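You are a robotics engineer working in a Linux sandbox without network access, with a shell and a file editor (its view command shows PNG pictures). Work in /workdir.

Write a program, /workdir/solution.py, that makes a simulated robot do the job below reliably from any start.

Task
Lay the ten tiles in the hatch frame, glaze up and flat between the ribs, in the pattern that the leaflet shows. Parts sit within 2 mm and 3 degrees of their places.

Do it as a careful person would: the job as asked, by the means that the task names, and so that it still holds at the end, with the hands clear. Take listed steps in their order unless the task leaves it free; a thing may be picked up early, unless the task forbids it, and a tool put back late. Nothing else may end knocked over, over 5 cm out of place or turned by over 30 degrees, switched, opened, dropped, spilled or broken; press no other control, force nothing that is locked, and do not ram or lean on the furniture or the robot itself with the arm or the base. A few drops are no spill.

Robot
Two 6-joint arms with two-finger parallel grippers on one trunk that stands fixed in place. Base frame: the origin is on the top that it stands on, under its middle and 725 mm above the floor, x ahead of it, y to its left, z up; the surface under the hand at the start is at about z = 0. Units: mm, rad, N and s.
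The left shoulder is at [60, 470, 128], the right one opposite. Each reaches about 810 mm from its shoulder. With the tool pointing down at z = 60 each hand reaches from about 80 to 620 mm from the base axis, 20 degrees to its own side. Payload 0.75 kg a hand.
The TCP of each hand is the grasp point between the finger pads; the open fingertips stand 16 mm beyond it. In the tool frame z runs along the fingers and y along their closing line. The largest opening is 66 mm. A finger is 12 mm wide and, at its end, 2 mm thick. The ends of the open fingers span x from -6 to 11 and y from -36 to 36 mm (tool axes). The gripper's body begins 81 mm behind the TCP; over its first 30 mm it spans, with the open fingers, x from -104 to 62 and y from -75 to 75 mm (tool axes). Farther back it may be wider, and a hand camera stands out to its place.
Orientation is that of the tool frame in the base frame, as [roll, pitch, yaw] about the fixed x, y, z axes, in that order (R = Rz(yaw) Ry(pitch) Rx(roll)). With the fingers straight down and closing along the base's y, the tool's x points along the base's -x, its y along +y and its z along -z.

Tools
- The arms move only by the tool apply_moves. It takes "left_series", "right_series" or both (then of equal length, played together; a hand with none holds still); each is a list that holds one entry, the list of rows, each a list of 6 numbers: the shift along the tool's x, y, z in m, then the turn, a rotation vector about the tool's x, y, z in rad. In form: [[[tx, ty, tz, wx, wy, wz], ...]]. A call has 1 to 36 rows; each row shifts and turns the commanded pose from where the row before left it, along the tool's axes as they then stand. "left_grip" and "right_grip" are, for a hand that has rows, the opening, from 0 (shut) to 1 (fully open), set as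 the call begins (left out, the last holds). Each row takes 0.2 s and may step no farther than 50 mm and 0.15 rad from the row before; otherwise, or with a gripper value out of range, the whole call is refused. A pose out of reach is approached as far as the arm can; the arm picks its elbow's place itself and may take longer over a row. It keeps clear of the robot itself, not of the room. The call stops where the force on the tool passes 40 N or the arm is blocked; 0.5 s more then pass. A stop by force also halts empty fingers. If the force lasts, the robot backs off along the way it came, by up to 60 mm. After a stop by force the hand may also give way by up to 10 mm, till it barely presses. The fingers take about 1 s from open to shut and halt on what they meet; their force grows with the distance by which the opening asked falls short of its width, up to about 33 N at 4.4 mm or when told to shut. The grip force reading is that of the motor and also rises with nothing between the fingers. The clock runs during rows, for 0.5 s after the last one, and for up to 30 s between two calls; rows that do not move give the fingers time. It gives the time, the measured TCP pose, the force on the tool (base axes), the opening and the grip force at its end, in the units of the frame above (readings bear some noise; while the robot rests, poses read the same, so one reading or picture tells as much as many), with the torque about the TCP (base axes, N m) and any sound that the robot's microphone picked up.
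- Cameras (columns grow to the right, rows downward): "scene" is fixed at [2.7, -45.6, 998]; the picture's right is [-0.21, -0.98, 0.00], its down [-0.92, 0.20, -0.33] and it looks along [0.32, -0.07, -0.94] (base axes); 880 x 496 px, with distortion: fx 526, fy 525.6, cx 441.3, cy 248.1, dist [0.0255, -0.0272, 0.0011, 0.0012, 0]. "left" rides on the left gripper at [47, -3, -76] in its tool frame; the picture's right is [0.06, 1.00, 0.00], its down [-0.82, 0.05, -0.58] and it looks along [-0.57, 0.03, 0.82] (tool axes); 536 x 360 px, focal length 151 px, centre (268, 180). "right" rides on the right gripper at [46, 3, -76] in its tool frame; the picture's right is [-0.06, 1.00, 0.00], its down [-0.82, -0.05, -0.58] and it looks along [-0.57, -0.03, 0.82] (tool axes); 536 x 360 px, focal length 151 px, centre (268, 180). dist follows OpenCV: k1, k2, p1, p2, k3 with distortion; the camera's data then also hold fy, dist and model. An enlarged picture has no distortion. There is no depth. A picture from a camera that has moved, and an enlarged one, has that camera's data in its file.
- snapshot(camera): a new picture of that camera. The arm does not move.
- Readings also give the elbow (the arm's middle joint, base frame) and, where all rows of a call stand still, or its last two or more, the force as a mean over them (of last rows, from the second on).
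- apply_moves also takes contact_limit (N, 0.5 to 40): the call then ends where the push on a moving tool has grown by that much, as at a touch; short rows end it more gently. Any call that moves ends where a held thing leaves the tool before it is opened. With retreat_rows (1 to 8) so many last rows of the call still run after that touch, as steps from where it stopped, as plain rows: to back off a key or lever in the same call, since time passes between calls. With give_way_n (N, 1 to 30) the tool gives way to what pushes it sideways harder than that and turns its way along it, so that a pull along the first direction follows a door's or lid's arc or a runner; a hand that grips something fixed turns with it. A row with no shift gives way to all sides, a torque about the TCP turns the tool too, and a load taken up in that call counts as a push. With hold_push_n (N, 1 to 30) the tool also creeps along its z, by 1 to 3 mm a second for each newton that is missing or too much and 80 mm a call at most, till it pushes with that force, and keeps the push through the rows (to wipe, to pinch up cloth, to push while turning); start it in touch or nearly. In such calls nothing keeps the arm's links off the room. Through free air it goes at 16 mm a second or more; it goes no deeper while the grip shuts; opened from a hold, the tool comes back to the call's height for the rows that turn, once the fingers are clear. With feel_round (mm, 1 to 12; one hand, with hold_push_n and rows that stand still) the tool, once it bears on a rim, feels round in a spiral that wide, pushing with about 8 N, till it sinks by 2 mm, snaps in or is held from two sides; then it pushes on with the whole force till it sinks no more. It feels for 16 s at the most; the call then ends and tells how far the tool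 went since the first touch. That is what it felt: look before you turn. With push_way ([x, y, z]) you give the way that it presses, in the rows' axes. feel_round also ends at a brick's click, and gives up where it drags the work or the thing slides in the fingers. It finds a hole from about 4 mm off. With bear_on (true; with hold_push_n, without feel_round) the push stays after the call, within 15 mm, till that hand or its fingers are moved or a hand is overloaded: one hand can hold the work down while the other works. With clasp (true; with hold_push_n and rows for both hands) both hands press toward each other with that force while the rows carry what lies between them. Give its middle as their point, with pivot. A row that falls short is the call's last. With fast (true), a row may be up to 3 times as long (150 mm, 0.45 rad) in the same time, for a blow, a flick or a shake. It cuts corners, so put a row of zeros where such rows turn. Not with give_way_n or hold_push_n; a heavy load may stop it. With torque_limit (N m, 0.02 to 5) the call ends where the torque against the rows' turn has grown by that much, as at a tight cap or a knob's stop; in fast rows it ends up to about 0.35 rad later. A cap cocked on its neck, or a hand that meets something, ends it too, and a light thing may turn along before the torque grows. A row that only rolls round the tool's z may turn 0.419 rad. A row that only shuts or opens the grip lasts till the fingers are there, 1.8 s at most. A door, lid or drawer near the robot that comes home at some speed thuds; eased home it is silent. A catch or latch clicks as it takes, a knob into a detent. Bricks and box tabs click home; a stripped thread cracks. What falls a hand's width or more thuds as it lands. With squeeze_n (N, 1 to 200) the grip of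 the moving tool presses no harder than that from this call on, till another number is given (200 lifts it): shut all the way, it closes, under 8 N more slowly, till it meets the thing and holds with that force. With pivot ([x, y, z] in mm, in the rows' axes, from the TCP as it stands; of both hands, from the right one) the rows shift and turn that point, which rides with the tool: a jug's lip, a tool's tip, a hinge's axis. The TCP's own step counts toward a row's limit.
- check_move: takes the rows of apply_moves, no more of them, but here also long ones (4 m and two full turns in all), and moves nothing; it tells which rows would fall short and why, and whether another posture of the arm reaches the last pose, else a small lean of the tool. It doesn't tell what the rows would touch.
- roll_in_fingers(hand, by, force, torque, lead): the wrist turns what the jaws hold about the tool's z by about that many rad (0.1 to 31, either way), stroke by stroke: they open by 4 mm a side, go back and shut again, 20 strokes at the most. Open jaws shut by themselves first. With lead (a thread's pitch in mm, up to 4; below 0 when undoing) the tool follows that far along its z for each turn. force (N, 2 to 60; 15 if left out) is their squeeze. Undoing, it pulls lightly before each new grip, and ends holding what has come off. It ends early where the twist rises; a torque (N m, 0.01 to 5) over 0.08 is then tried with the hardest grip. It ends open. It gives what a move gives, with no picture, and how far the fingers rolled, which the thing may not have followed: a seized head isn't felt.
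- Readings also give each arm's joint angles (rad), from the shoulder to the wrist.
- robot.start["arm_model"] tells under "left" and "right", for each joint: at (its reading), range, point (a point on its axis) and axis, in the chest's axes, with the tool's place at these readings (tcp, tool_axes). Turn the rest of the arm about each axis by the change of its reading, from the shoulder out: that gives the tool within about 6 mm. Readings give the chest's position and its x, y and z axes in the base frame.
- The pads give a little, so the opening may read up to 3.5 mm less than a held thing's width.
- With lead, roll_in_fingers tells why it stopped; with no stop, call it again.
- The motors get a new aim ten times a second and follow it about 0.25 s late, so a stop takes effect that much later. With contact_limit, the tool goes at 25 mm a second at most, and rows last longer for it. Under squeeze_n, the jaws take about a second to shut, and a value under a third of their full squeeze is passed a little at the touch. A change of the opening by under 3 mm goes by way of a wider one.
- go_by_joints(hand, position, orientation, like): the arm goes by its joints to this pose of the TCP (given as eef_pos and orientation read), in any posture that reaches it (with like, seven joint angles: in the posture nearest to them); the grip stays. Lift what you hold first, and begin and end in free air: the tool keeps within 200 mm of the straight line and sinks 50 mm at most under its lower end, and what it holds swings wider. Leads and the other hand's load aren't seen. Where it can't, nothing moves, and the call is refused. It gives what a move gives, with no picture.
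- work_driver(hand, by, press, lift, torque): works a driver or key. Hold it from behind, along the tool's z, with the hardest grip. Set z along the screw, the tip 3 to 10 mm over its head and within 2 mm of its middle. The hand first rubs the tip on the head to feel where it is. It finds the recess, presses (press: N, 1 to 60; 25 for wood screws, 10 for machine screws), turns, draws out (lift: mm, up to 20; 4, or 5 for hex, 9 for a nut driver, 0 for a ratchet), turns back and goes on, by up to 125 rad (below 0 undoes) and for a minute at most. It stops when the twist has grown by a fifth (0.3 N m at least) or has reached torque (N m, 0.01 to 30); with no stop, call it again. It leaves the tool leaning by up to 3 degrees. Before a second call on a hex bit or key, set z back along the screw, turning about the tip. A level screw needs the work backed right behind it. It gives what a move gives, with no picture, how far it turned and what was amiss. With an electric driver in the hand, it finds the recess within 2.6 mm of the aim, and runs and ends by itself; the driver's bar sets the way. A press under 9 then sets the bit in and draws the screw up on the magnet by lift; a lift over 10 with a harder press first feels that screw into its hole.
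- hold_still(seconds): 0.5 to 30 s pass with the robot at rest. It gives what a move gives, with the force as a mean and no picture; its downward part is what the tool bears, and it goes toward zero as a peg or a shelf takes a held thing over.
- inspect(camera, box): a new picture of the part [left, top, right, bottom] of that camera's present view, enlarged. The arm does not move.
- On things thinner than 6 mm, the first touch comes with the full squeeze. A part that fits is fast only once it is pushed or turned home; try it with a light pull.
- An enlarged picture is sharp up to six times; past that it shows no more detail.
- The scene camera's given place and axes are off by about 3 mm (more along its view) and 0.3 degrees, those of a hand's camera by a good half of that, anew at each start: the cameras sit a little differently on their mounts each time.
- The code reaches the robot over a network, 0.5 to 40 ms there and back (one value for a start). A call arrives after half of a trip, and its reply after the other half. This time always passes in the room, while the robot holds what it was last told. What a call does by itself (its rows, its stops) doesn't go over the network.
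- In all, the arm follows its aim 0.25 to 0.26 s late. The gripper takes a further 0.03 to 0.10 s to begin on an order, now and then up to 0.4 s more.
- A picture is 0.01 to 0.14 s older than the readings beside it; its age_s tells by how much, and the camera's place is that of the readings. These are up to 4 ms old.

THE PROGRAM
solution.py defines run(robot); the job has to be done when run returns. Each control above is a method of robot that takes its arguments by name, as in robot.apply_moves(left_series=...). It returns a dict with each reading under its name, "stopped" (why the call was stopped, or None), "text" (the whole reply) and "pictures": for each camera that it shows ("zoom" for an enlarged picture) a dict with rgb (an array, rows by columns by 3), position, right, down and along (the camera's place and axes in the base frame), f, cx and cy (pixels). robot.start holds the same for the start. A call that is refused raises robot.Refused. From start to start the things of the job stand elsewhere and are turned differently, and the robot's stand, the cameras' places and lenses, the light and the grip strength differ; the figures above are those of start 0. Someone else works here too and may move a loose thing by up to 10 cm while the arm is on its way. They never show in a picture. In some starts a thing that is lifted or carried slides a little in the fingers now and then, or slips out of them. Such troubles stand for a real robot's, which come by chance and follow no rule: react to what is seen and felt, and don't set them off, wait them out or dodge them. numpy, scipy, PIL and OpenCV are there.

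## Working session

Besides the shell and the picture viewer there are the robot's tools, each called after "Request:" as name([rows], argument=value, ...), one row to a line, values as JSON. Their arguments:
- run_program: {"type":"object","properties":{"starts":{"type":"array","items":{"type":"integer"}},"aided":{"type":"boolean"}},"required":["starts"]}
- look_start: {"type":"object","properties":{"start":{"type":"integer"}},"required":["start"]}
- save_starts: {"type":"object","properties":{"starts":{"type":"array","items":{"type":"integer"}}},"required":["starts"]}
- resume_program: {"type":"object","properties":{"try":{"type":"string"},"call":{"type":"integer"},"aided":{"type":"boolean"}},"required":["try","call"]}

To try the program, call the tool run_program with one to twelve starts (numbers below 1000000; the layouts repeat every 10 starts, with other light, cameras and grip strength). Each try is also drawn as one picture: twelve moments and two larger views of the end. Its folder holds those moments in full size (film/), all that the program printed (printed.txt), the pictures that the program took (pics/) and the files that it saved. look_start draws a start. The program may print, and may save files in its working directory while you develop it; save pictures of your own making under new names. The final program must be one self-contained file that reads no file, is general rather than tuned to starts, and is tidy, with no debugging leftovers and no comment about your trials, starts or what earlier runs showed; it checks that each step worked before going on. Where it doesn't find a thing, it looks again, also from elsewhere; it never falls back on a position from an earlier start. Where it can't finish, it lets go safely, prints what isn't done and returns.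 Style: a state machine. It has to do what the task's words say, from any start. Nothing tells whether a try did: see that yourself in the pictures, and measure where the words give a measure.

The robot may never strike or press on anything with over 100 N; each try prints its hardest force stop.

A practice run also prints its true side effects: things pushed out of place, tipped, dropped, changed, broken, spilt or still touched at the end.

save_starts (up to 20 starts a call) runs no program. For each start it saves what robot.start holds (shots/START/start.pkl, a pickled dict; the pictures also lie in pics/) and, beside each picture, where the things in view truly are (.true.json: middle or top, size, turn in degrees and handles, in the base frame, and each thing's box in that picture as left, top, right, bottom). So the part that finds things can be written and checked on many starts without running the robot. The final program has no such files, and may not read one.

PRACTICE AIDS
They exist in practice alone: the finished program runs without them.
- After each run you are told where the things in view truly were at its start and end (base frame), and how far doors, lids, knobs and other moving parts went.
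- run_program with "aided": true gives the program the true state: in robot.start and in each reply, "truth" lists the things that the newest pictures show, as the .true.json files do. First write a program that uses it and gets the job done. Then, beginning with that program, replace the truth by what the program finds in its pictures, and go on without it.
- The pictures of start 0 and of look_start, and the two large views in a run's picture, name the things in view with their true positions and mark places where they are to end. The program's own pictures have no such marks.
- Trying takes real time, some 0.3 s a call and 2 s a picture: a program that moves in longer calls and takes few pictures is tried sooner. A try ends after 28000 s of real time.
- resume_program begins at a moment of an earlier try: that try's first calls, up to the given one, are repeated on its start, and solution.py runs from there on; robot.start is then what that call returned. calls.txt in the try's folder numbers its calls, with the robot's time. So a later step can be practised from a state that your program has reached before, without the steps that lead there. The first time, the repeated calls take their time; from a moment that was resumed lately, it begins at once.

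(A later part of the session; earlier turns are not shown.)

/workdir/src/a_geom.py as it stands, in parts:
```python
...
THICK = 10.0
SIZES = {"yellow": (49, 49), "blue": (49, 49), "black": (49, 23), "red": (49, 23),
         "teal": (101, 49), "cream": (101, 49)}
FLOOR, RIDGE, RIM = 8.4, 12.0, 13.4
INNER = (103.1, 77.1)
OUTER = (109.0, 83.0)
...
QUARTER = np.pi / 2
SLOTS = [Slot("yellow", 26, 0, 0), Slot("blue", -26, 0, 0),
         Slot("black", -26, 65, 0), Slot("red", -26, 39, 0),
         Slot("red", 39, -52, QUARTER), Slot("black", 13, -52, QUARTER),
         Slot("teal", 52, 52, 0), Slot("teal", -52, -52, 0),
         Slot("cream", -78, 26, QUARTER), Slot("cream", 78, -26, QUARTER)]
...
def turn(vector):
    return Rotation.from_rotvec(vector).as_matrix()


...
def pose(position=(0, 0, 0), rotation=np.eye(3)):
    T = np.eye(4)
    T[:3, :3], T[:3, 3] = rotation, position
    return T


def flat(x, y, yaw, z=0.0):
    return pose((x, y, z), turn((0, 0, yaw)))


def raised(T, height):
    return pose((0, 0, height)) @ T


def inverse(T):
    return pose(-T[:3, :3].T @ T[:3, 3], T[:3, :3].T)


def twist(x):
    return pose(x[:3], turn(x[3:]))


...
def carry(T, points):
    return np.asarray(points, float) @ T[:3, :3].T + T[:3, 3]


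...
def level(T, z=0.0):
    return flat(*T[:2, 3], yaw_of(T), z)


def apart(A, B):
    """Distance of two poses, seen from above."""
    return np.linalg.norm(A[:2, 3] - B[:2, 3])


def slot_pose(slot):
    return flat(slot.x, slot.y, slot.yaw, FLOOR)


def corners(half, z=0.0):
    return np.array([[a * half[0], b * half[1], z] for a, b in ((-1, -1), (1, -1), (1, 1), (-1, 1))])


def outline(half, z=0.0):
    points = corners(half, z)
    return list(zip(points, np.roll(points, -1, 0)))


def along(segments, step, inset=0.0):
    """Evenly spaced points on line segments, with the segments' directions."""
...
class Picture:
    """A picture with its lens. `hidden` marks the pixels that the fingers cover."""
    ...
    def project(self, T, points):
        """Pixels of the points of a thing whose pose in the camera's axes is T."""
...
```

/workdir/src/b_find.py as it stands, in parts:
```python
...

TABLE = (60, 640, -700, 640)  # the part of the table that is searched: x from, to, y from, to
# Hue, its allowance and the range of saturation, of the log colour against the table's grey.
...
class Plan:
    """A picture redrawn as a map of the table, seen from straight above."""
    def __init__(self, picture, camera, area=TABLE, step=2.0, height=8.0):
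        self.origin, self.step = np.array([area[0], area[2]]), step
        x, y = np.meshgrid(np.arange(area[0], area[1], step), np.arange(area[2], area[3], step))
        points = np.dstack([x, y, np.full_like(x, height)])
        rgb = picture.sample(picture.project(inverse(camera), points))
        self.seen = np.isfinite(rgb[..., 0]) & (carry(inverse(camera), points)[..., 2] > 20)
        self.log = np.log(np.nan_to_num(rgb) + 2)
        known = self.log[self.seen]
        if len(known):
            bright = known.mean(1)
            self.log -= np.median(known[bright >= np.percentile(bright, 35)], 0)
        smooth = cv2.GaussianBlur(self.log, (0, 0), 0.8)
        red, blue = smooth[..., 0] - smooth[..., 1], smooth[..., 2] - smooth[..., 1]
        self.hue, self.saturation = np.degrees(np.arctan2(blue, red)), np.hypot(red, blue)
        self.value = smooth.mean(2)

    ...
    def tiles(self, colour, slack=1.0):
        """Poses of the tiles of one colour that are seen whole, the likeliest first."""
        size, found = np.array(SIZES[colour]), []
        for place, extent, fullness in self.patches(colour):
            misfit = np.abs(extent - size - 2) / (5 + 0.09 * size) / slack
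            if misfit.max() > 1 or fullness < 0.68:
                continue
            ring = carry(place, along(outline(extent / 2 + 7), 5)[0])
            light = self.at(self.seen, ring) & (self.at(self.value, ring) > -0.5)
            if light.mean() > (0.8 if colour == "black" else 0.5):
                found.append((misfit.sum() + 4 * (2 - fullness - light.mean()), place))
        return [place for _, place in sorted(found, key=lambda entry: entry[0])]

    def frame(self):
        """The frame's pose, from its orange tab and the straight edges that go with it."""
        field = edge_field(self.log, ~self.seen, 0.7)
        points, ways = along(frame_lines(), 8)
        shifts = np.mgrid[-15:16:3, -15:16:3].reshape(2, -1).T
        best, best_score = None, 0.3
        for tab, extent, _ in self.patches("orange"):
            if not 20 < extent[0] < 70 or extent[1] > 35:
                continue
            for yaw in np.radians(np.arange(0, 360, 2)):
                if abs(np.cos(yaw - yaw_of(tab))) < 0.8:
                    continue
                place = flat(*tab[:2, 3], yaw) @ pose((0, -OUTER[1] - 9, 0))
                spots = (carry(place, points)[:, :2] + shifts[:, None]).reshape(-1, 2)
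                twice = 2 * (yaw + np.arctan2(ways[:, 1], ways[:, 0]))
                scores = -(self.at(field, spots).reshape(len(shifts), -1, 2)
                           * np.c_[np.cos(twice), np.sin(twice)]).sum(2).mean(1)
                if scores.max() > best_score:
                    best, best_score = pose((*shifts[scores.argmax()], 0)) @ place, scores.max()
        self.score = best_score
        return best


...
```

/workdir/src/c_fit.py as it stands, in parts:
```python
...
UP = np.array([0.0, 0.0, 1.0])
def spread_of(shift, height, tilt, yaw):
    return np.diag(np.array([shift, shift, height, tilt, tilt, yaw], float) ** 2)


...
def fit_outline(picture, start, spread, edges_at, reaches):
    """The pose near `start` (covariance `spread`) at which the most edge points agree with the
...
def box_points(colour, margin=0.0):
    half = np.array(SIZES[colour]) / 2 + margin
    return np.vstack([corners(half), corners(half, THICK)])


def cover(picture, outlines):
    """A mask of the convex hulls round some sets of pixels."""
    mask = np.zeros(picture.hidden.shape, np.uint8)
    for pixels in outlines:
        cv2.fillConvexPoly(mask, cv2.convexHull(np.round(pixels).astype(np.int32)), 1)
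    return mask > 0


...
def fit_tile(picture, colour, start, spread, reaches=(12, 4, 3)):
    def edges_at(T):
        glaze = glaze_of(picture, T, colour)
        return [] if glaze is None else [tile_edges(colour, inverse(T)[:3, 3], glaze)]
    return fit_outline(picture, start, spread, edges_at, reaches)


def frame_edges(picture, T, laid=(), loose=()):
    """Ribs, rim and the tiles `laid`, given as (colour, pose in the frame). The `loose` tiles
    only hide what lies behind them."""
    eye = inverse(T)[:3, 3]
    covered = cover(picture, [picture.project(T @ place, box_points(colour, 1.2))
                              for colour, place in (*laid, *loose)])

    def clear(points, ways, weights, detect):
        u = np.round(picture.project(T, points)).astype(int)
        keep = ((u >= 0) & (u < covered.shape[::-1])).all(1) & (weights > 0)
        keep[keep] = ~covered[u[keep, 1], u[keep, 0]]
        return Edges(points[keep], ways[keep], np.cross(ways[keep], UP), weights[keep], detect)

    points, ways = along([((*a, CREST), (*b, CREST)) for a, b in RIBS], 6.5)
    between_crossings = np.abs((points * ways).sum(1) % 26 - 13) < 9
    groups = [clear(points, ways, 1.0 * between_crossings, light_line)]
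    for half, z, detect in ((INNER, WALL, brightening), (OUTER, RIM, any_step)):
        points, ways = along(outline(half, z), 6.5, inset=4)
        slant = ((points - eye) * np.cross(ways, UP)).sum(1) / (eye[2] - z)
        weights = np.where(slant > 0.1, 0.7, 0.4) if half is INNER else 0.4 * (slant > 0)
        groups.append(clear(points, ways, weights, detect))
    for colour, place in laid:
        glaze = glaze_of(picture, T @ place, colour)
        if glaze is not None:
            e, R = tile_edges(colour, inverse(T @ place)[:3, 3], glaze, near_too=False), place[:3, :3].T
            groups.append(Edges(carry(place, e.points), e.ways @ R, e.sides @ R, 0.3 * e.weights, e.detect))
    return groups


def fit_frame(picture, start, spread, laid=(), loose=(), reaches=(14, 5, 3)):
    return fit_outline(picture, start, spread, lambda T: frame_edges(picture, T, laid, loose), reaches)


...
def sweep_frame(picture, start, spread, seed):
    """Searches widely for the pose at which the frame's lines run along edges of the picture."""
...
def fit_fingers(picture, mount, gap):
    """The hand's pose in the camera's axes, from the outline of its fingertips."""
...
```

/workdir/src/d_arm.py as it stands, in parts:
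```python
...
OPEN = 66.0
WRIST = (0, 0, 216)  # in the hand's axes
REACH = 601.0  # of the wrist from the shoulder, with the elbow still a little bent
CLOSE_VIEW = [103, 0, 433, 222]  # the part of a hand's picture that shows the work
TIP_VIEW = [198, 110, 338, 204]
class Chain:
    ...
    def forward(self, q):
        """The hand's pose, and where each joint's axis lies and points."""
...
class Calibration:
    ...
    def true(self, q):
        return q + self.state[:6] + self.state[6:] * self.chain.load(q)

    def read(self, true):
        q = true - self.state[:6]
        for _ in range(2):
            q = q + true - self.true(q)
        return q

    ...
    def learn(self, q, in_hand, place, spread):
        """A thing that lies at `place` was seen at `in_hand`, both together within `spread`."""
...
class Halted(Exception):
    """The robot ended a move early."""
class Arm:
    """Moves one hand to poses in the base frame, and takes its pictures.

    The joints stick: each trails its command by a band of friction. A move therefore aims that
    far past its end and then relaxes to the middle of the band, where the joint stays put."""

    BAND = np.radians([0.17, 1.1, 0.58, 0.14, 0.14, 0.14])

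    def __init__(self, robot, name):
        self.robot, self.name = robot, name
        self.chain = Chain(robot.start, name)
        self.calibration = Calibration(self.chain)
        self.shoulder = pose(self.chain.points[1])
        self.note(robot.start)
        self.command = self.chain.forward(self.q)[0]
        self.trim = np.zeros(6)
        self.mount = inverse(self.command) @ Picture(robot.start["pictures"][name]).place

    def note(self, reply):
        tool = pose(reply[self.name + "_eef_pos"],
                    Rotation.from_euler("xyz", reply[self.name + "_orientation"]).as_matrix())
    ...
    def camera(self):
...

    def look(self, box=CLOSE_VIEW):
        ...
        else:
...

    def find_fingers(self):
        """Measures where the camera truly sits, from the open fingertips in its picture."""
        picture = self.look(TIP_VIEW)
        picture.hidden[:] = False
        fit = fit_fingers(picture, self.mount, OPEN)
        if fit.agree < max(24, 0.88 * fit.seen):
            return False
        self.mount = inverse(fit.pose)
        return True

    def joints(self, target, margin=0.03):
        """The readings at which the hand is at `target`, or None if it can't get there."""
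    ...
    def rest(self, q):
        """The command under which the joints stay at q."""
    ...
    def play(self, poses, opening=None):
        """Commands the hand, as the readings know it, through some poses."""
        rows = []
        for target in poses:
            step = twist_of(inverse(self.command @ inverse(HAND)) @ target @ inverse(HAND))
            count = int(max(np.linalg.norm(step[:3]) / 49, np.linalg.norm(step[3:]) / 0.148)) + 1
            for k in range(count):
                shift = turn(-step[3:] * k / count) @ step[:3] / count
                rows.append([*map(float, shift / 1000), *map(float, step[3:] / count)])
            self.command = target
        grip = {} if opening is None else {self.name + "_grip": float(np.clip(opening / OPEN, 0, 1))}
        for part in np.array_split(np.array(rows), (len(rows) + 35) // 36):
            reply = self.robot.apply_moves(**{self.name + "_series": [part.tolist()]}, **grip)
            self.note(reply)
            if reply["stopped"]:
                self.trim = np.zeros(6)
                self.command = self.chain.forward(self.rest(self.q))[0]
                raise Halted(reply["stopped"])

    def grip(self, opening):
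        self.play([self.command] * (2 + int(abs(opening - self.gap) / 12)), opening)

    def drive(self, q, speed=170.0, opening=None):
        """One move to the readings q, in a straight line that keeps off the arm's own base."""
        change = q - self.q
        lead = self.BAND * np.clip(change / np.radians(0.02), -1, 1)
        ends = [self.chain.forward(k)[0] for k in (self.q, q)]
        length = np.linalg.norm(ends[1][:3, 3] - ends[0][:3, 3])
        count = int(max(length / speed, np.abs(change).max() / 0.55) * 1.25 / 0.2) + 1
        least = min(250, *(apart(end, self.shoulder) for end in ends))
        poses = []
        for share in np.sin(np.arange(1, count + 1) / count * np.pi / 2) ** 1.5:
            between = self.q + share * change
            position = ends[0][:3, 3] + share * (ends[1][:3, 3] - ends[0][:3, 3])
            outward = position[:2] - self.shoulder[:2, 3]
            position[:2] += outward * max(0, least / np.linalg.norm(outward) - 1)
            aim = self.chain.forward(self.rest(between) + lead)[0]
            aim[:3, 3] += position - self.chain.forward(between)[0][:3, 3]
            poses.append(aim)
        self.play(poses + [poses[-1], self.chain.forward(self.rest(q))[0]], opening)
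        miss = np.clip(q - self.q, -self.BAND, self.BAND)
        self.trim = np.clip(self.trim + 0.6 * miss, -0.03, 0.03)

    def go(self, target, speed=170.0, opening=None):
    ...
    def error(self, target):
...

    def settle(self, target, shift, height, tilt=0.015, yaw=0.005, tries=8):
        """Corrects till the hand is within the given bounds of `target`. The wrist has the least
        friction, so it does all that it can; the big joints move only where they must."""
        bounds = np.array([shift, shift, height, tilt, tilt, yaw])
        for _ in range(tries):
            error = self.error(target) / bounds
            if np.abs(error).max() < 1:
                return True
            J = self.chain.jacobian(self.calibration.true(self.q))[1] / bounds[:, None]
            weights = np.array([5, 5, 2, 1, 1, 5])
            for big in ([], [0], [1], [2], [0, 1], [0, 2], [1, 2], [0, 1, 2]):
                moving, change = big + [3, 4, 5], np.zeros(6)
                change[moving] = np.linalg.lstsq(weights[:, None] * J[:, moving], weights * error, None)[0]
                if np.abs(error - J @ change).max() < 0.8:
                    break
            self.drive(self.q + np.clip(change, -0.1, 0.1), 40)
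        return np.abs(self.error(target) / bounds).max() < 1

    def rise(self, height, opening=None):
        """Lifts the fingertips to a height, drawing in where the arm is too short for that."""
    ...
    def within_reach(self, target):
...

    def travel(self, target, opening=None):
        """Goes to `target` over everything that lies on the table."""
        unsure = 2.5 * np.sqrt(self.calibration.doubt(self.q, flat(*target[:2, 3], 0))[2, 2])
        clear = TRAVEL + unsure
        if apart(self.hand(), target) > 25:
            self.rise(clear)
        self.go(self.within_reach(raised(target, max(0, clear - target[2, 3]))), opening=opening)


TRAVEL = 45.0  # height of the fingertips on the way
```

```bash
cd /workdir && python3 - <<'E'
import re
def sub(f,a,b):
    s=open(f).read(); assert s.count(a)==1,(f,a,s.count(a)); open(f,'w').write(s.replace(a,b))
f='src/b_find.py'
sub(f,"TABLE = (60, 640, -700, 640)","TABLE = (60, 630, -720, 720)")
sub(f,"self.origin, self.step = np.array([area[0], area[2]]), step","self.origin, self.step, self.camera = np.array([area[0], area[2]]), step, camera")
sub(f,"            misfit = np.abs(extent - size - 2) / (5 + 0.09 * size) / slack\n",
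"""            excess, flank = extent - size - 2, 6 * apart(place, self.camera) / self.camera[2, 3]
            misfit = np.abs(excess - np.clip(excess, 0, flank)) / (5 + 0.09 * size) / slack
""")
sub(f,"        self.score = best_score\n","")
f='src/c_fit.py'
sub(f,'''def cover(picture, outlines):
    """A mask of the convex hulls round some sets of pixels."""
    mask = np.zeros(picture.hidden.shape, np.uint8)
    for pixels in outlines:
        cv2.fillConvexPoly(mask, cv2.convexHull(np.round(pixels).astype(np.int32)), 1)
    return mask > 0
''','''def cover(picture, tiles, margin):
    """A mask of what some tiles hide, given as (colour, pose in the camera's axes)."""
    mask = np.zeros(picture.hidden.shape, np.uint8)
    for colour, T in tiles:
        pixels = picture.project(T, box_points(colour, margin))
        cv2.fillConvexPoly(mask, cv2.convexHull(np.round(pixels).astype(np.int32)), 1)
    return mask > 0
''')
sub(f,'''def frame_edges(picture, T, laid=(), loose=()):
    """Ribs, rim and the tiles `laid`, given as (colour, pose in the frame). The `loose` tiles
    only hide what lies behind them."""
    eye = inverse(T)[:3, 3]
    covered = cover(picture, [picture.project(T @ place, box_points(colour, 1.2))
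                              for colour, place in (*laid, *loose)])
''','''def frame_edges(picture, T, laid):
    """Ribs, rim and the tiles `laid`, given as (colour, pose in the frame)."""
    eye = inverse(T)[:3, 3]
    covered = cover(picture, [(colour, T @ place) for colour, place in laid], 1.2)
''')
sub(f,'''def fit_frame(picture, start, spread, laid=(), loose=(), reaches=(14, 5, 3)):
    return fit_outline(picture, start, spread, lambda T: frame_edges(picture, T, laid, loose), reaches)
''','''def fit_frame(picture, start, spread, laid=(), reaches=(14, 5, 3)):
    return fit_outline(picture, start, spread, lambda T: frame_edges(picture, T, laid), reaches)
''')
f='src/d_arm.py'
sub(f,'''        self.command = self.chain.forward(self.q)[0]
        self.trim = np.zeros(6)
        self.mount = inverse(self.command) @ Picture(robot.start["pictures"][name]).place
''','''        self.trim = np.zeros(6)
        self.command = self.chain.forward(self.rest(self.q))[0]
        self.mount = inverse(self.hand()) @ Picture(robot.start["pictures"][name]).place
        self.knows_fingers = False
''')
sub(f,'''        picture = self.look(TIP_VIEW)
        picture.hidden[:] = False
        fit = fit_fingers(picture, self.mount, OPEN)
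        if fit.agree < max(24, 0.88 * fit.seen):
            return False
        self.mount = inverse(fit.pose)
        return True
''','''        if self.knows_fingers or self.gap < OPEN - 2:
            return
        picture = self.look(TIP_VIEW)
        picture.hidden[:] = False
        fit = fit_fingers(picture, self.mount, OPEN)
        if fit.agree >= max(24, 0.88 * fit.seen):
            self.mount, self.knows_fingers = inverse(fit.pose), True
''')
sub(f,'''            if reply["stopped"]:
                self.trim = np.zeros(6)
                self.command = self.chain.forward(self.rest(self.q))[0]
                raise Halted(reply["stopped"])
''','''            if reply["stopped"]:
                self.halt(reply["stopped"])

    def halt(self, reason):
        """After a stop, the robot counts its rows from where the hand is."""
        self.trim = np.zeros(6)
        self.command = self.chain.forward(self.q)[0]
        raise Halted(reason)
''')
sub(f,'''        miss = np.clip(q - self.q, -self.BAND, self.BAND)
''','''        if np.linalg.norm(self.chain.forward(self.q)[0][:3, 3] - ends[1][:3, 3]) > 40:
            self.halt("the arm fell short")
        miss = np.clip(q - self.q, -self.BAND, self.BAND)
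''')
sub(f,'''    def travel(self''','''    def leaning(self, target):
        """The pose, leant a little about the fingertips where that spares the arm a full stretch."""
        wrist = carry(target, WRIST) - self.shoulder[:3, 3]
        angle = np.clip((np.linalg.norm(wrist) - EASY_REACH) / WRIST[2], 0, 0.07)
        axis = np.cross(wrist, UP) / np.linalg.norm(wrist[:2])
        return pose(target[:3, 3], turn(angle * axis) @ target[:3, :3])

    def travel(self''')
sub(f,"CLOSE_VIEW = [103","EASY_REACH = 580.0\nTRAVEL = 45.0  # height of the fingertips on the way\nCLOSE_VIEW = [103")
sub(f,"\n\nTRAVEL = 45.0  # height of the fingertips on the way\n","") if False else None
s=open(f).read(); s=s[:s.rindex("\n\nTRAVEL = 45.0")]; open(f,'w').write(s)
E
tail -12 src/d_arm.py
cat > src/e_plan.py <<'E'


# ---------------------------------------------------------------- what lies where, and how to take it

DEPTH = 5.0  # how far the fingertips reach down a tile's side
BODY = [(x, side * y, 97) for x, y in ((-104, 35), (-25, 75), (25, 75), (75, 25)) for side in (-1, 1)]
RELAY_COST = 6.0  # of passing a tile to the other arm by way of the table

Tile = namedtuple("Tile", "colour place")
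# The hand's pose in the tile's axes, and the tile's width between the fingers.
Grip = namedtuple("Grip", "hand width")


def alike(colour, place):
    """The poses in which a tile looks the same as at `place`."""
    square = SIZES[colour][0] == SIZES[colour][1]
    return [place @ flat(0, 0, k * QUARTER) for k in range(0, 4, 1 if square else 2)]


def grips(colour):
    for k in range(4):
        width = SIZES[colour][1 - k % 2]
        if width < OPEN:
            for pitch in (0, 0.14, -0.14, 0.3, -0.3):
                yield Grip(flat(0, 0, k * QUARTER, THICK - DEPTH) @ twist((0, 0, 0, 0, pitch, 0)), width)


def fingertips(hand, gap):
    return carry(hand, [(x, side * (gap / 2 + 1.5), 0) for x in (-6, 0, 6) for side in (-1, 1)])


def strain(arm, hand):
    """How awkward a pose of the hand is: by the arm's stretch, and by how near the gripper's body
    comes to the leaflet at the back, the arm's own base and the trunk."""
    q = arm.joints(hand)
    if q is None or abs(q[5]) > arm.chain.limits[5, 1] - 0.25:
        return np.inf
    body = carry(hand, BODY)[:, :2]
    excess = [(np.linalg.norm(carry(hand, WRIST) - arm.shoulder[:3, 3]) - 540) / 22,
              (body[:, 0].max() - 470) / 35,
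              (150 - np.linalg.norm(body - arm.shoulder[:2, 3], axis=1).min()) / 25,
              (100 - np.linalg.norm(body, axis=1).min()) / 20]
    return (np.maximum(excess, 0) ** 2).sum() + 0.08 * q[5] ** 2


class World:
    """Where the frame and the tiles are believed to be."""

    def __init__(self):
        self.frame = None
        self.loose = []  # tiles, in the base frame
        self.laid = {}  # for each filled slot, the tile's pose in the frame
        self.misleading = []  # tiles that were not there on a closer look

    def laid_tiles(self):
        return [Tile(slot.colour, place) for slot, place in self.laid.items()]

    def lacking(self, colour):
        return sum(slot.colour == colour for slot in SLOTS if slot not in self.laid)

    def complete(self):
        return self.frame is not None and len(self.loose) + len(self.laid) >= len(SLOTS)

    def forget(self, tile):
        self.loose = [other for other in self.loose if other is not tile]

    def is_laid(self, tile):
        return self.frame is not None and any(
            colour == tile.colour and apart(self.frame @ place, tile.place) < 22
            for colour, place in self.laid_tiles())

    def notice(self, plan, slack, trusted):
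        """Takes up the loose tiles of a plan; a trusted one overrules what was known."""
        loose = []
        for colour in SIZES:
            seen = [Tile(colour, place) for place in plan.tiles(colour, slack)]
            seen = sorted((tile for tile in seen if not self.is_laid(tile)), key=lambda tile: sum(
                other.colour == colour and apart(other.place, tile.place) < 20 for other in self.misleading))
            known = [tile for tile in self.loose if tile.colour == colour]
            first, second = (seen, known) if trusted else (known, seen)
            for tile in first:
                second.sort(key=lambda other: -apart(other.place, tile.place))
                if second and apart(second[-1].place, tile.place) < (30 if trusted else 70):
                    second.pop()
            loose += (first + second)[:self.lacking(colour)]
        self.loose = loose

    def room(self, points, without=None):
        """For each point, the distance to the nearest thing that stands higher than it."""
        tiles = [tile for tile in self.loose if tile is not without]
        tiles += [Tile(colour, self.frame @ place) for colour, place in self.laid_tiles()]
        boxes = [(place, np.array(SIZES[colour]) / 2, place[2, 3] + THICK) for colour, place in tiles]
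        boxes += [(self.frame, OUTER, RIDGE), (self.frame @ pose((0, OUTER[1], 0)), (25, 18), RIDGE)]
        room = np.full(points.shape[:-1], np.inf)
        for place, half, top in boxes:
            beyond = np.maximum(np.abs(carry(inverse(place), points)[..., :2]) - half, 0)
            room = np.minimum(room, np.where(points[..., 2] < top, np.linalg.norm(beyond, axis=-1), np.inf))
        return room

    def finger_room(self, tile, grip):
        return self.room(fingertips(tile.place @ grip.hand, grip.width), tile).min()

    def pick_cost(self, arm, tile, grip):
        crowding = max(0, 14 - self.finger_room(tile, grip)) / 2.5
        pitch = np.arccos(min(1, grip.hand[2, 2]))
        return strain(arm, arm.leaning(raised(tile.place @ grip.hand, 12))) + crowding ** 2 + 18 * pitch

    def beside_tiles(self, hand, width):
        """Whether the fingers, holding a tile in its slot, come down on a neighbour."""
        return self.room(fingertips(level(hand, RIM), width + 6)).min() < 2

    def best_goal(self, arm, slot, grip):
        """The cost and the pose in the frame of the best way round to lay a tile so gripped."""
        options = []
        for goal in alike(slot.colour, slot_pose(slot)):
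            hand = goal @ grip.hand
            outlook = np.abs(carry(hand, (60, 0, 0))[:2]) - INNER
            cost = (strain(arm, raised(self.frame @ hand, 20)) + max(0, outlook.max() + 20) / 25
                    + self.beside_tiles(self.frame @ hand, grip.width))
            options.append((cost, goal))
        return min(options, key=lambda option: option[0])

    def best_pick(self, arms, slot):
        """The arm, tile and grip that best fill a slot, and whether that arm lays the tile itself."""
        options = list(grips(slot.colour))
        laying = {arm: [self.best_goal(arm, slot, grip)[0] for grip in options] for arm in arms}
        least, best = np.inf, None
        for arm, other in (arms, arms[::-1]):
            relay = RELAY_COST + min(laying[other])
            for tile in self.loose:
                for grip, direct in zip(options, laying[arm]) if tile.colour == slot.colour else ():
                    cost = self.pick_cost(arm, tile, grip) + min(direct, relay)
                    if cost < least:
                        least, best = cost, (arm, tile, grip, direct <= relay)
        return best

    def free_place(self, arm, taker, colour, grip):
        """A free place on the table where `arm` can set a tile down and `taker` can pick it up."""
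        ring = along(outline(np.array(SIZES[colour]) / 2), 12)[0]
        places = [flat(x, y, yaw) for x in range(130, 440, 15) for y in range(-240, 241, 15)
                  for yaw in np.arange(6) * np.pi / 6]
        places = [place for place in places if max(apart(place, a.shoulder) for a in (arm, taker)) < 590]
        room = self.room(np.array([carry(place, ring) for place in places])).min(1)
        crowding = (np.maximum(0, 40 - room) / 9) ** 2
        rough = [max(0, max(apart(place, a.shoulder) for a in (arm, taker)) - 500) / 25
                 + max(0, 190 - place[0, 3]) / 30 for place in places] + crowding
        least, best = np.inf, None
        for k in np.argsort(rough)[:25]:
            taking = min(self.pick_cost(taker, Tile(colour, places[k]), option)
                         for option in grips(colour) if option.hand[2, 2] > 0.999)
            for place in alike(colour, places[k]):
                cost = crowding[k] + taking + strain(arm, raised(place @ grip.hand, 20))
                if cost < least and room[k] > 8:
                    least, best = cost, place
        return best
E
cat > src/f_job.py <<'E'


# ---------------------------------------------------------------- the state machine

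ATTEMPTS = 9  # picks and searches for one slot
HALTS = 30
TRACKED = spread_of(1.0, 1.0, 0.008, 0.008)  # doubt in a pose that was measured a moment ago


def sound(fit, share, least):
    return fit.agree >= max(least, share * fit.seen)


def offset(colour, place, goal):
    """How far a tile's corners are from where they should be: sideways, lowest and highest."""
    points = corners(np.array(SIZES[colour]) / 2)
    shifts = carry(inverse(goal) @ place, points) - points
    return np.abs(shifts[:, :2]).max(), shifts[:, 2].min(), shifts[:, 2].max()


class Job:
    """Each state is a method that does one step, checks it and returns the next state."""

    def __init__(self, robot):
        self.robot, self.world = robot, World()
        self.arms = [Arm(robot, "left"), Arm(robot, "right")]
        self.arm, self.parked, self.calibrated = self.arms[0], set(), set()
        self.attempts, self.halts = dict.fromkeys(SLOTS, 0), 0
        self.slot = self.tile = self.grip = self.goal = self.direct = None
        self.held = None  # the pose, in the hand's axes, of the tile that the fingers hold

    def run(self):
        state = self.survey
        while state is not None:
            try:
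                state = state()
            except (Halted, self.robot.Refused) as reason:
                print(f"{state.__name__} was interrupted: {reason}")
                self.halts += 1
                state = self.recover if self.halts < HALTS else self.finish if self.halts < HALTS + 3 else None
        missing = [f"{slot.colour} at ({slot.x}, {slot.y})" for slot in SLOTS if slot not in self.world.laid]
        print("Not done: no tile is seated for " + ", ".join(missing) if missing else "All ten tiles are laid.")

    # ---- arms

    def other(self):
        return self.arms[1 - self.arms.index(self.arm)]

    def park(self, arm):
        if arm not in self.parked:
            height = 220 if self.held is None or arm is not self.arm else TRAVEL
            arm.travel(flat(300, 1.1 * arm.shoulder[1, 3], np.pi, height))
            self.parked.add(arm)

    def take_turn(self, arm):
        self.arm = arm
        self.park(self.other())
        self.parked.discard(arm)

    def vantage(self, point, height):
        """A pose from which the hand's camera looks ahead, away from its shoulder, at a point."""
        yaw = np.arctan2(*(point[:2, 3] - self.arm.shoulder[:2, 3])[::-1])
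        views = [self.arm.within_reach(flat(*point[:2, 3], yaw + swing, height) @ pose((-0.25 * height - 25, 0, 0)))
                 for swing in (0.5, -0.5, 1.0, -1.0)]
        return min(views, key=lambda view: strain(self.arm, view))

    # ---- looking

    def scene_plan(self):
        picture = Picture(self.robot.snapshot(camera="scene")["pictures"]["scene"])
        return Plan(picture, picture.place)

    def search(self, found):
        """Looks over the table with the hands' cameras, till found(plan) is true."""
        for y in (150, -150, 420, -420):
            self.take_turn(self.arms[y < 0] if self.held is None else self.arm)
            self.arm.travel(self.vantage(flat(330, y, 0), 170 if self.held is None else 70))
            self.arm.find_fingers()
            if found(Plan(self.arm.look(None), self.arm.camera())):
                return

    def sight_frame(self, picture, doubt):
        """Measures the frame where it is known within `doubt`, and learns the arm's errors from it."""
        arm, world = self.arm, self.world
        start, laid = inverse(arm.camera()) @ world.frame, world.laid_tiles()
        spread = arm.calibration.doubt(arm.q, world.frame) + doubt
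        fit = fit_frame(picture, start, spread, laid)
        for seed in range(3):
            if sound(fit, 0.9, 40):
                break
            swept = fit_frame(picture, sweep_frame(picture, start, spread, seed), spread_of(4, 3, 0.02, 0.02), laid)
            fit = max(fit, swept, key=lambda option: option.agree - 0.5 * option.seen)
        if not sound(fit, 0.75, 30):
            return False
        arm.calibration.learn(arm.q, arm.mount @ fit.pose, level(world.frame), fit.spread + doubt)
        world.frame = arm.camera() @ fit.pose
        return True

    def track_frame(self, picture):
        arm, world = self.arm, self.world
        fit = fit_frame(picture, inverse(arm.camera()) @ world.frame, TRACKED, world.laid_tiles(), (7, 4, 3))
        if not sound(fit, 0.75, 20):
            return self.sight_frame(picture, spread_of(3, 0.1, 0.001, 0.02))
        world.frame = arm.camera() @ fit.pose
        return True

    def track_held(self, picture):
        """Measures how the tile sits in the fingers, and hides it from the rest of the picture."""
        arm, colour = self.arm, self.tile.colour
        if abs(arm.gap - self.grip.width) > 5:
            return False
        start = inverse(arm.mount) @ self.held
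        for spread in (spread_of(1.5, 1, 0.02, 0.02), spread_of(5, 3, 0.12, 0.06)):
            fit = fit_tile(picture, colour, start, spread)
            if sound(fit, 0.75, 8):
                self.held = arm.mount @ fit.pose
                picture.hidden |= cover(picture, [(colour, fit.pose)], 1.0)
                return True
        return False

    def find_tile(self, box):
        """The wanted tile's fit in a new picture, and whether it lies flat on the table."""
        arm, (colour, expected) = self.arm, self.tile
        picture, (x, y) = arm.look(box), expected[:2, 3]
        plan = Plan(picture, arm.camera(), (x - 200, x + 200, y - 200, y + 200), 1.5, THICK)
        places = [place for place in plan.tiles(colour, 1.7) if not self.world.is_laid(Tile(colour, place))]
        for place in sorted(places, key=lambda place: apart(place, expected)):
            place = max(alike(colour, place), key=lambda option: option[:3, 0] @ expected[:3, 0])
            doubt = arm.calibration.doubt(arm.q, place) + spread_of(3, 0.1, 0.001, 0.06)
            on_table = self.world.room(place[:3, 3], self.tile) > 5
            if on_table:
                fit = fit_tile(picture, colour, inverse(arm.camera()) @ place, doubt)
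                if sound(fit, 0.8, 14):
                    return fit, True
            for height in (5, 12, 19):
                ray = arm.camera()[:3, 3] - carry(place, (0, 0, THICK))
                start = inverse(arm.camera()) @ pose(ray * height / ray[2]) @ place
                fit = fit_tile(picture, colour, start, doubt + spread_of(2, 5, 0.12, 0))
                if sound(fit, 0.8, 14):
                    return fit, False
        return None, False

    def track_tile(self):
        arm, (colour, place) = self.arm, self.tile
        fit = fit_tile(arm.look(), colour, inverse(arm.camera()) @ place, spread_of(3, 1.5, 0.01, 0.03))
        if sound(fit, 0.75, 8):
            self.update_tile(arm.camera() @ fit.pose)
        return sound(fit, 0.75, 8)

    def update_tile(self, place):
        self.world.forget(self.tile)
        self.tile = Tile(self.tile.colour, place)
        self.world.loose.append(self.tile)

    # ---- states

    def survey(self):
        """Both hands stand back for the scene camera; what it misses, the hands look for."""
        world = self.world
        for arm in sorted(self.arms, key=lambda arm: apart(arm.hand(), arm.shoulder)):
            arm.find_fingers()
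            self.park(arm)
        plan = self.scene_plan()
        before, world.frame, world.loose = world.frame, plan.frame(), []
        world.notice(plan, 1.0, trusted=True)

        def found(plan):
            world.frame = plan.frame() if world.frame is None else world.frame
            world.notice(plan, 1.7, trusted=False)
            return world.complete()

        if not world.complete():
            self.search(found)
        if world.frame is None:
            world.frame = before
        return self.finish if world.frame is None else self.measure

    def measure(self):
        """Each hand takes a close look at the frame once, which shows how its readings are off."""
        for arm in sorted(self.arms, key=lambda arm: -apart(arm.shoulder, self.world.frame)):
            if arm not in self.calibrated:
                self.take_turn(arm)
                arm.travel(self.vantage(self.world.frame, 110))
                self.sight_frame(arm.look(), spread_of(6, 0.1, 0.001, 0.025))
                self.calibrated.add(arm)
        return self.choose

    def choose(self):
        """Takes the next slot in the leaflet's order, and picks arm, tile and grip for it."""
        waiting = [slot for slot in SLOTS if slot not in self.world.laid and self.attempts[slot] < ATTEMPTS]
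        if not waiting:
            return self.review
        self.slot = waiting[0]
        self.attempts[self.slot] += 1
        best = self.world.best_pick(self.arms, self.slot)
        if best is None:
            self.attempts[self.slot] += 2
            return self.survey
        arm, self.tile, self.grip, self.direct = best
        self.take_turn(arm)
        return self.approach

    def approach(self):
        """Hovers by the tile and finds it with the hand's camera."""
        arm, expected = self.arm, self.tile.place
        behind = 12 + 0.2 * SIZES[self.tile.colour][0]
        arm.travel(level(expected @ self.grip.hand, TRAVEL + expected[2, 3]) @ pose((-behind, 0, 0)), OPEN)
        arm.find_fingers()
        for box in (CLOSE_VIEW, None):
            fit, on_table = self.find_tile(box)
            if fit is not None:
                break
        else:
            self.world.misleading.append(self.tile)
            return self.survey
        seen = arm.camera() @ fit.pose
        moved = apart(seen, expected) > 35 or seen[:3, 0] @ expected[:3, 0] < 0.97
        if on_table:
            doubt = spread_of(60, 0.1, 0.001, 0.5) if moved else spread_of(9, 0.1, 0.001, 0.05)
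            arm.calibration.learn(arm.q, arm.mount @ fit.pose, level(seen if moved else expected), fit.spread + doubt)
        self.update_tile(arm.camera() @ fit.pose)
        if moved or box is None or np.isinf(self.world.pick_cost(arm, self.tile, self.grip)):
            return self.choose
        return self.grasp

    def grasp(self):
        """Lowers the open fingers round the tile, shuts them and lifts it."""
        arm, grip = self.arm, self.grip
        opening = grip.width + 2 * np.clip(self.world.finger_room(self.tile, grip) - 4, 2.5, 7.5)
        slack = min(1.5, (opening - grip.width) / 5)

        def target(height):
            return arm.leaning(raised(self.tile.place @ grip.hand, height))

        for height, leeway in ((14, 2.5), (0, 0.7)):
            arm.go(target(height), 70 if height else 30, opening)
            for _ in range(3):
                if not self.track_tile():
                    arm.rise(TRAVEL)
                    return self.choose
                if arm.is_at(target(height), slack, leeway, 0.025, 0.02):
                    break
                arm.settle(target(height), 0.8 * slack, 0.8 * leeway, 0.02, 0.015)
        arm.grip(0)
        if abs(arm.gap - grip.width) < 5:
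            self.held = inverse(arm.hand()) @ self.tile.place
            self.held = inverse(pose(inverse(self.held)[:3, 3], grip.hand[:3, :3]))
            self.held[1, 3] = 0
            self.world.forget(self.tile)
            arm.rise(self.tile.place[2, 3] + 22)
            if self.track_held(arm.look()):
                return self.carry_over if self.direct else self.set_down
            return self.recover
        arm.grip(opening)
        arm.rise(TRAVEL)
        return self.choose

    def held_grip(self):
        return Grip(inverse(self.held), self.grip.width)

    def set_down(self):
        """Sets the tile on the table where the other arm can take it."""
        arm, colour = self.arm, self.tile.colour
        place = self.world.free_place(arm, self.other(), colour, self.held_grip())
        if place is None:
            place = self.tile.place
        arm.travel(raised(place, 10) @ inverse(self.held))
        if not self.track_held(arm.look()):
            return self.recover
        self.put_down(place)
        self.update_tile(place)
        return self.choose

    def put_down(self, place):
        """Lowers the tile till the table holds it up, and lets go."""
        arm = self.arm
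        arm.go(raised(place, 7) @ inverse(self.held), 70)
        for height in np.arange(0, -8, -2.5):
            target = raised(place, height) @ inverse(self.held)
            arm.go(target, 25)
            if arm.error(target)[2] < -1.5:
                break
        self.held = None
        arm.grip(self.grip.width + 14)
        arm.rise(TRAVEL)

    def carry_over(self):
        """Brings the tile over its slot and finds the frame from there."""
        arm = self.arm
        self.parked.discard(arm)
        cost, self.goal = self.world.best_goal(arm, self.slot, self.held_grip())
        if np.isinf(cost):
            return self.set_down
        arm.travel(raised(self.world.frame @ self.goal, 30) @ inverse(self.held))
        picture = arm.look()
        if not self.track_held(picture):
            return self.recover
        return self.lay if self.sight_frame(picture, spread_of(4, 0.1, 0.001, 0.02)) else self.seek_frame

    def seek_frame(self):
        """The frame is not under the hand: steps aside with the tile and looks for it."""
        world = self.world
        self.attempts[self.slot] += 1
        if self.attempts[self.slot] >= ATTEMPTS:
            return self.set_down

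        def found(plan):
            frame = plan.frame()
            world.frame = world.frame if frame is None else frame
            return frame is not None

        self.park(self.arm)
        if not found(self.scene_plan()):
            self.search(found)
        return self.carry_over

    def lay(self):
        """Lowers the tile in stages, squaring it to the slot in each, and lets go just over the ribs."""
        arm, world, colour = self.arm, self.world, self.tile.colour
        hand = self.goal @ inverse(self.held)
        lowest = 4.6
        if world.beside_tiles(world.frame @ hand, self.grip.width):
            lowest = max(lowest, FLOOR + THICK + 1.2 - fingertips(hand, self.grip.width)[:, 2].min())

        def target(height):
            return world.frame @ raised(self.goal, height) @ inverse(self.held)

        for height, sideways, leeway in ((17, 1.6, 2.5), (12, 1.1, 1.5), (lowest, 0.7, 1.0)):
            arm.go(target(height), 60 if height > 12 else 25)
            for _ in range(7):
                picture = arm.look()
                if not self.track_held(picture):
                    return self.recover
                if not self.track_frame(picture):
                    arm.rise(TRAVEL)
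                    return self.seek_frame
                off, low, high = offset(colour, inverse(world.frame) @ arm.hand() @ self.held, self.goal)
                if off < sideways and (low + high) / 2 < height + leeway:
                    break
                arm.settle(target(height), 0.65 * sideways, 0.8 * leeway, tries=5)
            else:
                if off > 1.7 * sideways:
                    self.attempts[self.slot] += 1
                    arm.rise(TRAVEL)
                    return self.carry_over if self.attempts[self.slot] < ATTEMPTS else self.set_down
        self.held = None
        arm.grip(self.grip.width + 7)
        return self.check

    def check(self):
        """Looks whether the tile has come to lie flat between its ribs."""
        arm, world, colour = self.arm, self.world, self.tile.colour
        arm.rise(30)
        arm.go(arm.within_reach(level(arm.hand(), 42) @ pose((-25, 0, 0))), 80, OPEN)
        picture = arm.look()
        hidden = picture.hidden.copy()
        picture.hidden |= cover(picture, [(colour, inverse(arm.camera()) @ world.frame @ self.goal)], 3.0)
        if not self.track_frame(picture):
            return self.survey
        picture.hidden = hidden
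        fit = fit_tile(picture, colour, inverse(arm.camera()) @ world.frame @ self.goal, spread_of(1.5, 1.5, 0.03, 0.025))
        if not sound(fit, 0.75, 10):
            return self.survey
        place = inverse(world.frame) @ arm.camera() @ fit.pose
        off, low, high = offset(colour, place, self.goal)
        self.verdict = off, low, high
        world.laid[self.slot] = level(place, FLOOR)
        world.notice(self.scene_plan(), 1.0, trusted=True)
        return self.choose

    def recover(self):
        """After a stop or a lost tile: goes on with what the fingers still hold, else starts afresh."""
        arm = self.arm
        self.parked.clear()
        arm.play([arm.command] * 5)
        if self.held is not None and abs(arm.gap - self.grip.width) < 5:
            self.attempts[self.slot] += 1
            arm.rise(TRAVEL)
            if self.track_held(arm.look()) and self.attempts[self.slot] < ATTEMPTS:
                return self.carry_over if self.direct else self.set_down
            place = self.world.free_place(arm, arm, self.tile.colour, self.held_grip())
            arm.travel(raised(place, 10) @ inverse(self.held))
            self.put_down(place)
        self.held = None
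        arm.rise(TRAVEL)
        arm.grip(OPEN)
        return self.survey

    def review(self):
        return self.finish

    def finish(self):
        for arm in self.arms:
            self.park(arm)
        return None


def run(robot):
    Job(robot).run()
E
python3 - <<'E'
def sub(f,a,b):
    s=open(f).read(); assert s.count(a)==1,(f,a,s.count(a)); open(f,'w').write(s.replace(a,b))
f='/workdir/src/d_arm.py'
sub(f,'''    def settle(self''','''    def is_at(self, target, shift, height, tilt, yaw):
        return (np.abs(self.error(target)) < [shift, shift, height, tilt, tilt, yaw]).all()

    def settle(self''')
sub(f,'''            if np.abs(error).max() < 1:
                return True
''','''            if np.abs(error).max() < 1:
                return
''')
sub(f,'''        return np.abs(self.error(target) / bounds).max() < 1
''','')
E
```

```text
        wrist = carry(target, WRIST) - self.shoulder[:3, 3]
        angle = np.clip((np.linalg.norm(wrist) - EASY_REACH) / WRIST[2], 0, 0.07)
        axis = np.cross(wrist, UP) / np.linalg.norm(wrist[:2])
        return pose(target[:3, 3], turn(angle * axis) @ target[:3, :3])

    def travel(self, target, opening=None):
        """Goes to `target` over everything that lies on the table."""
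        unsure = 2.5 * np.sqrt(self.calibration.doubt(self.q, flat(*target[:2, 3], 0))[2, 2])
        clear = TRAVEL + unsure
        if apart(self.hand(), target) > 25:
            self.rise(clear)
        self.go(self.within_reach(raised(target, max(0, clear - target[2, 3]))), opening=opening)
```

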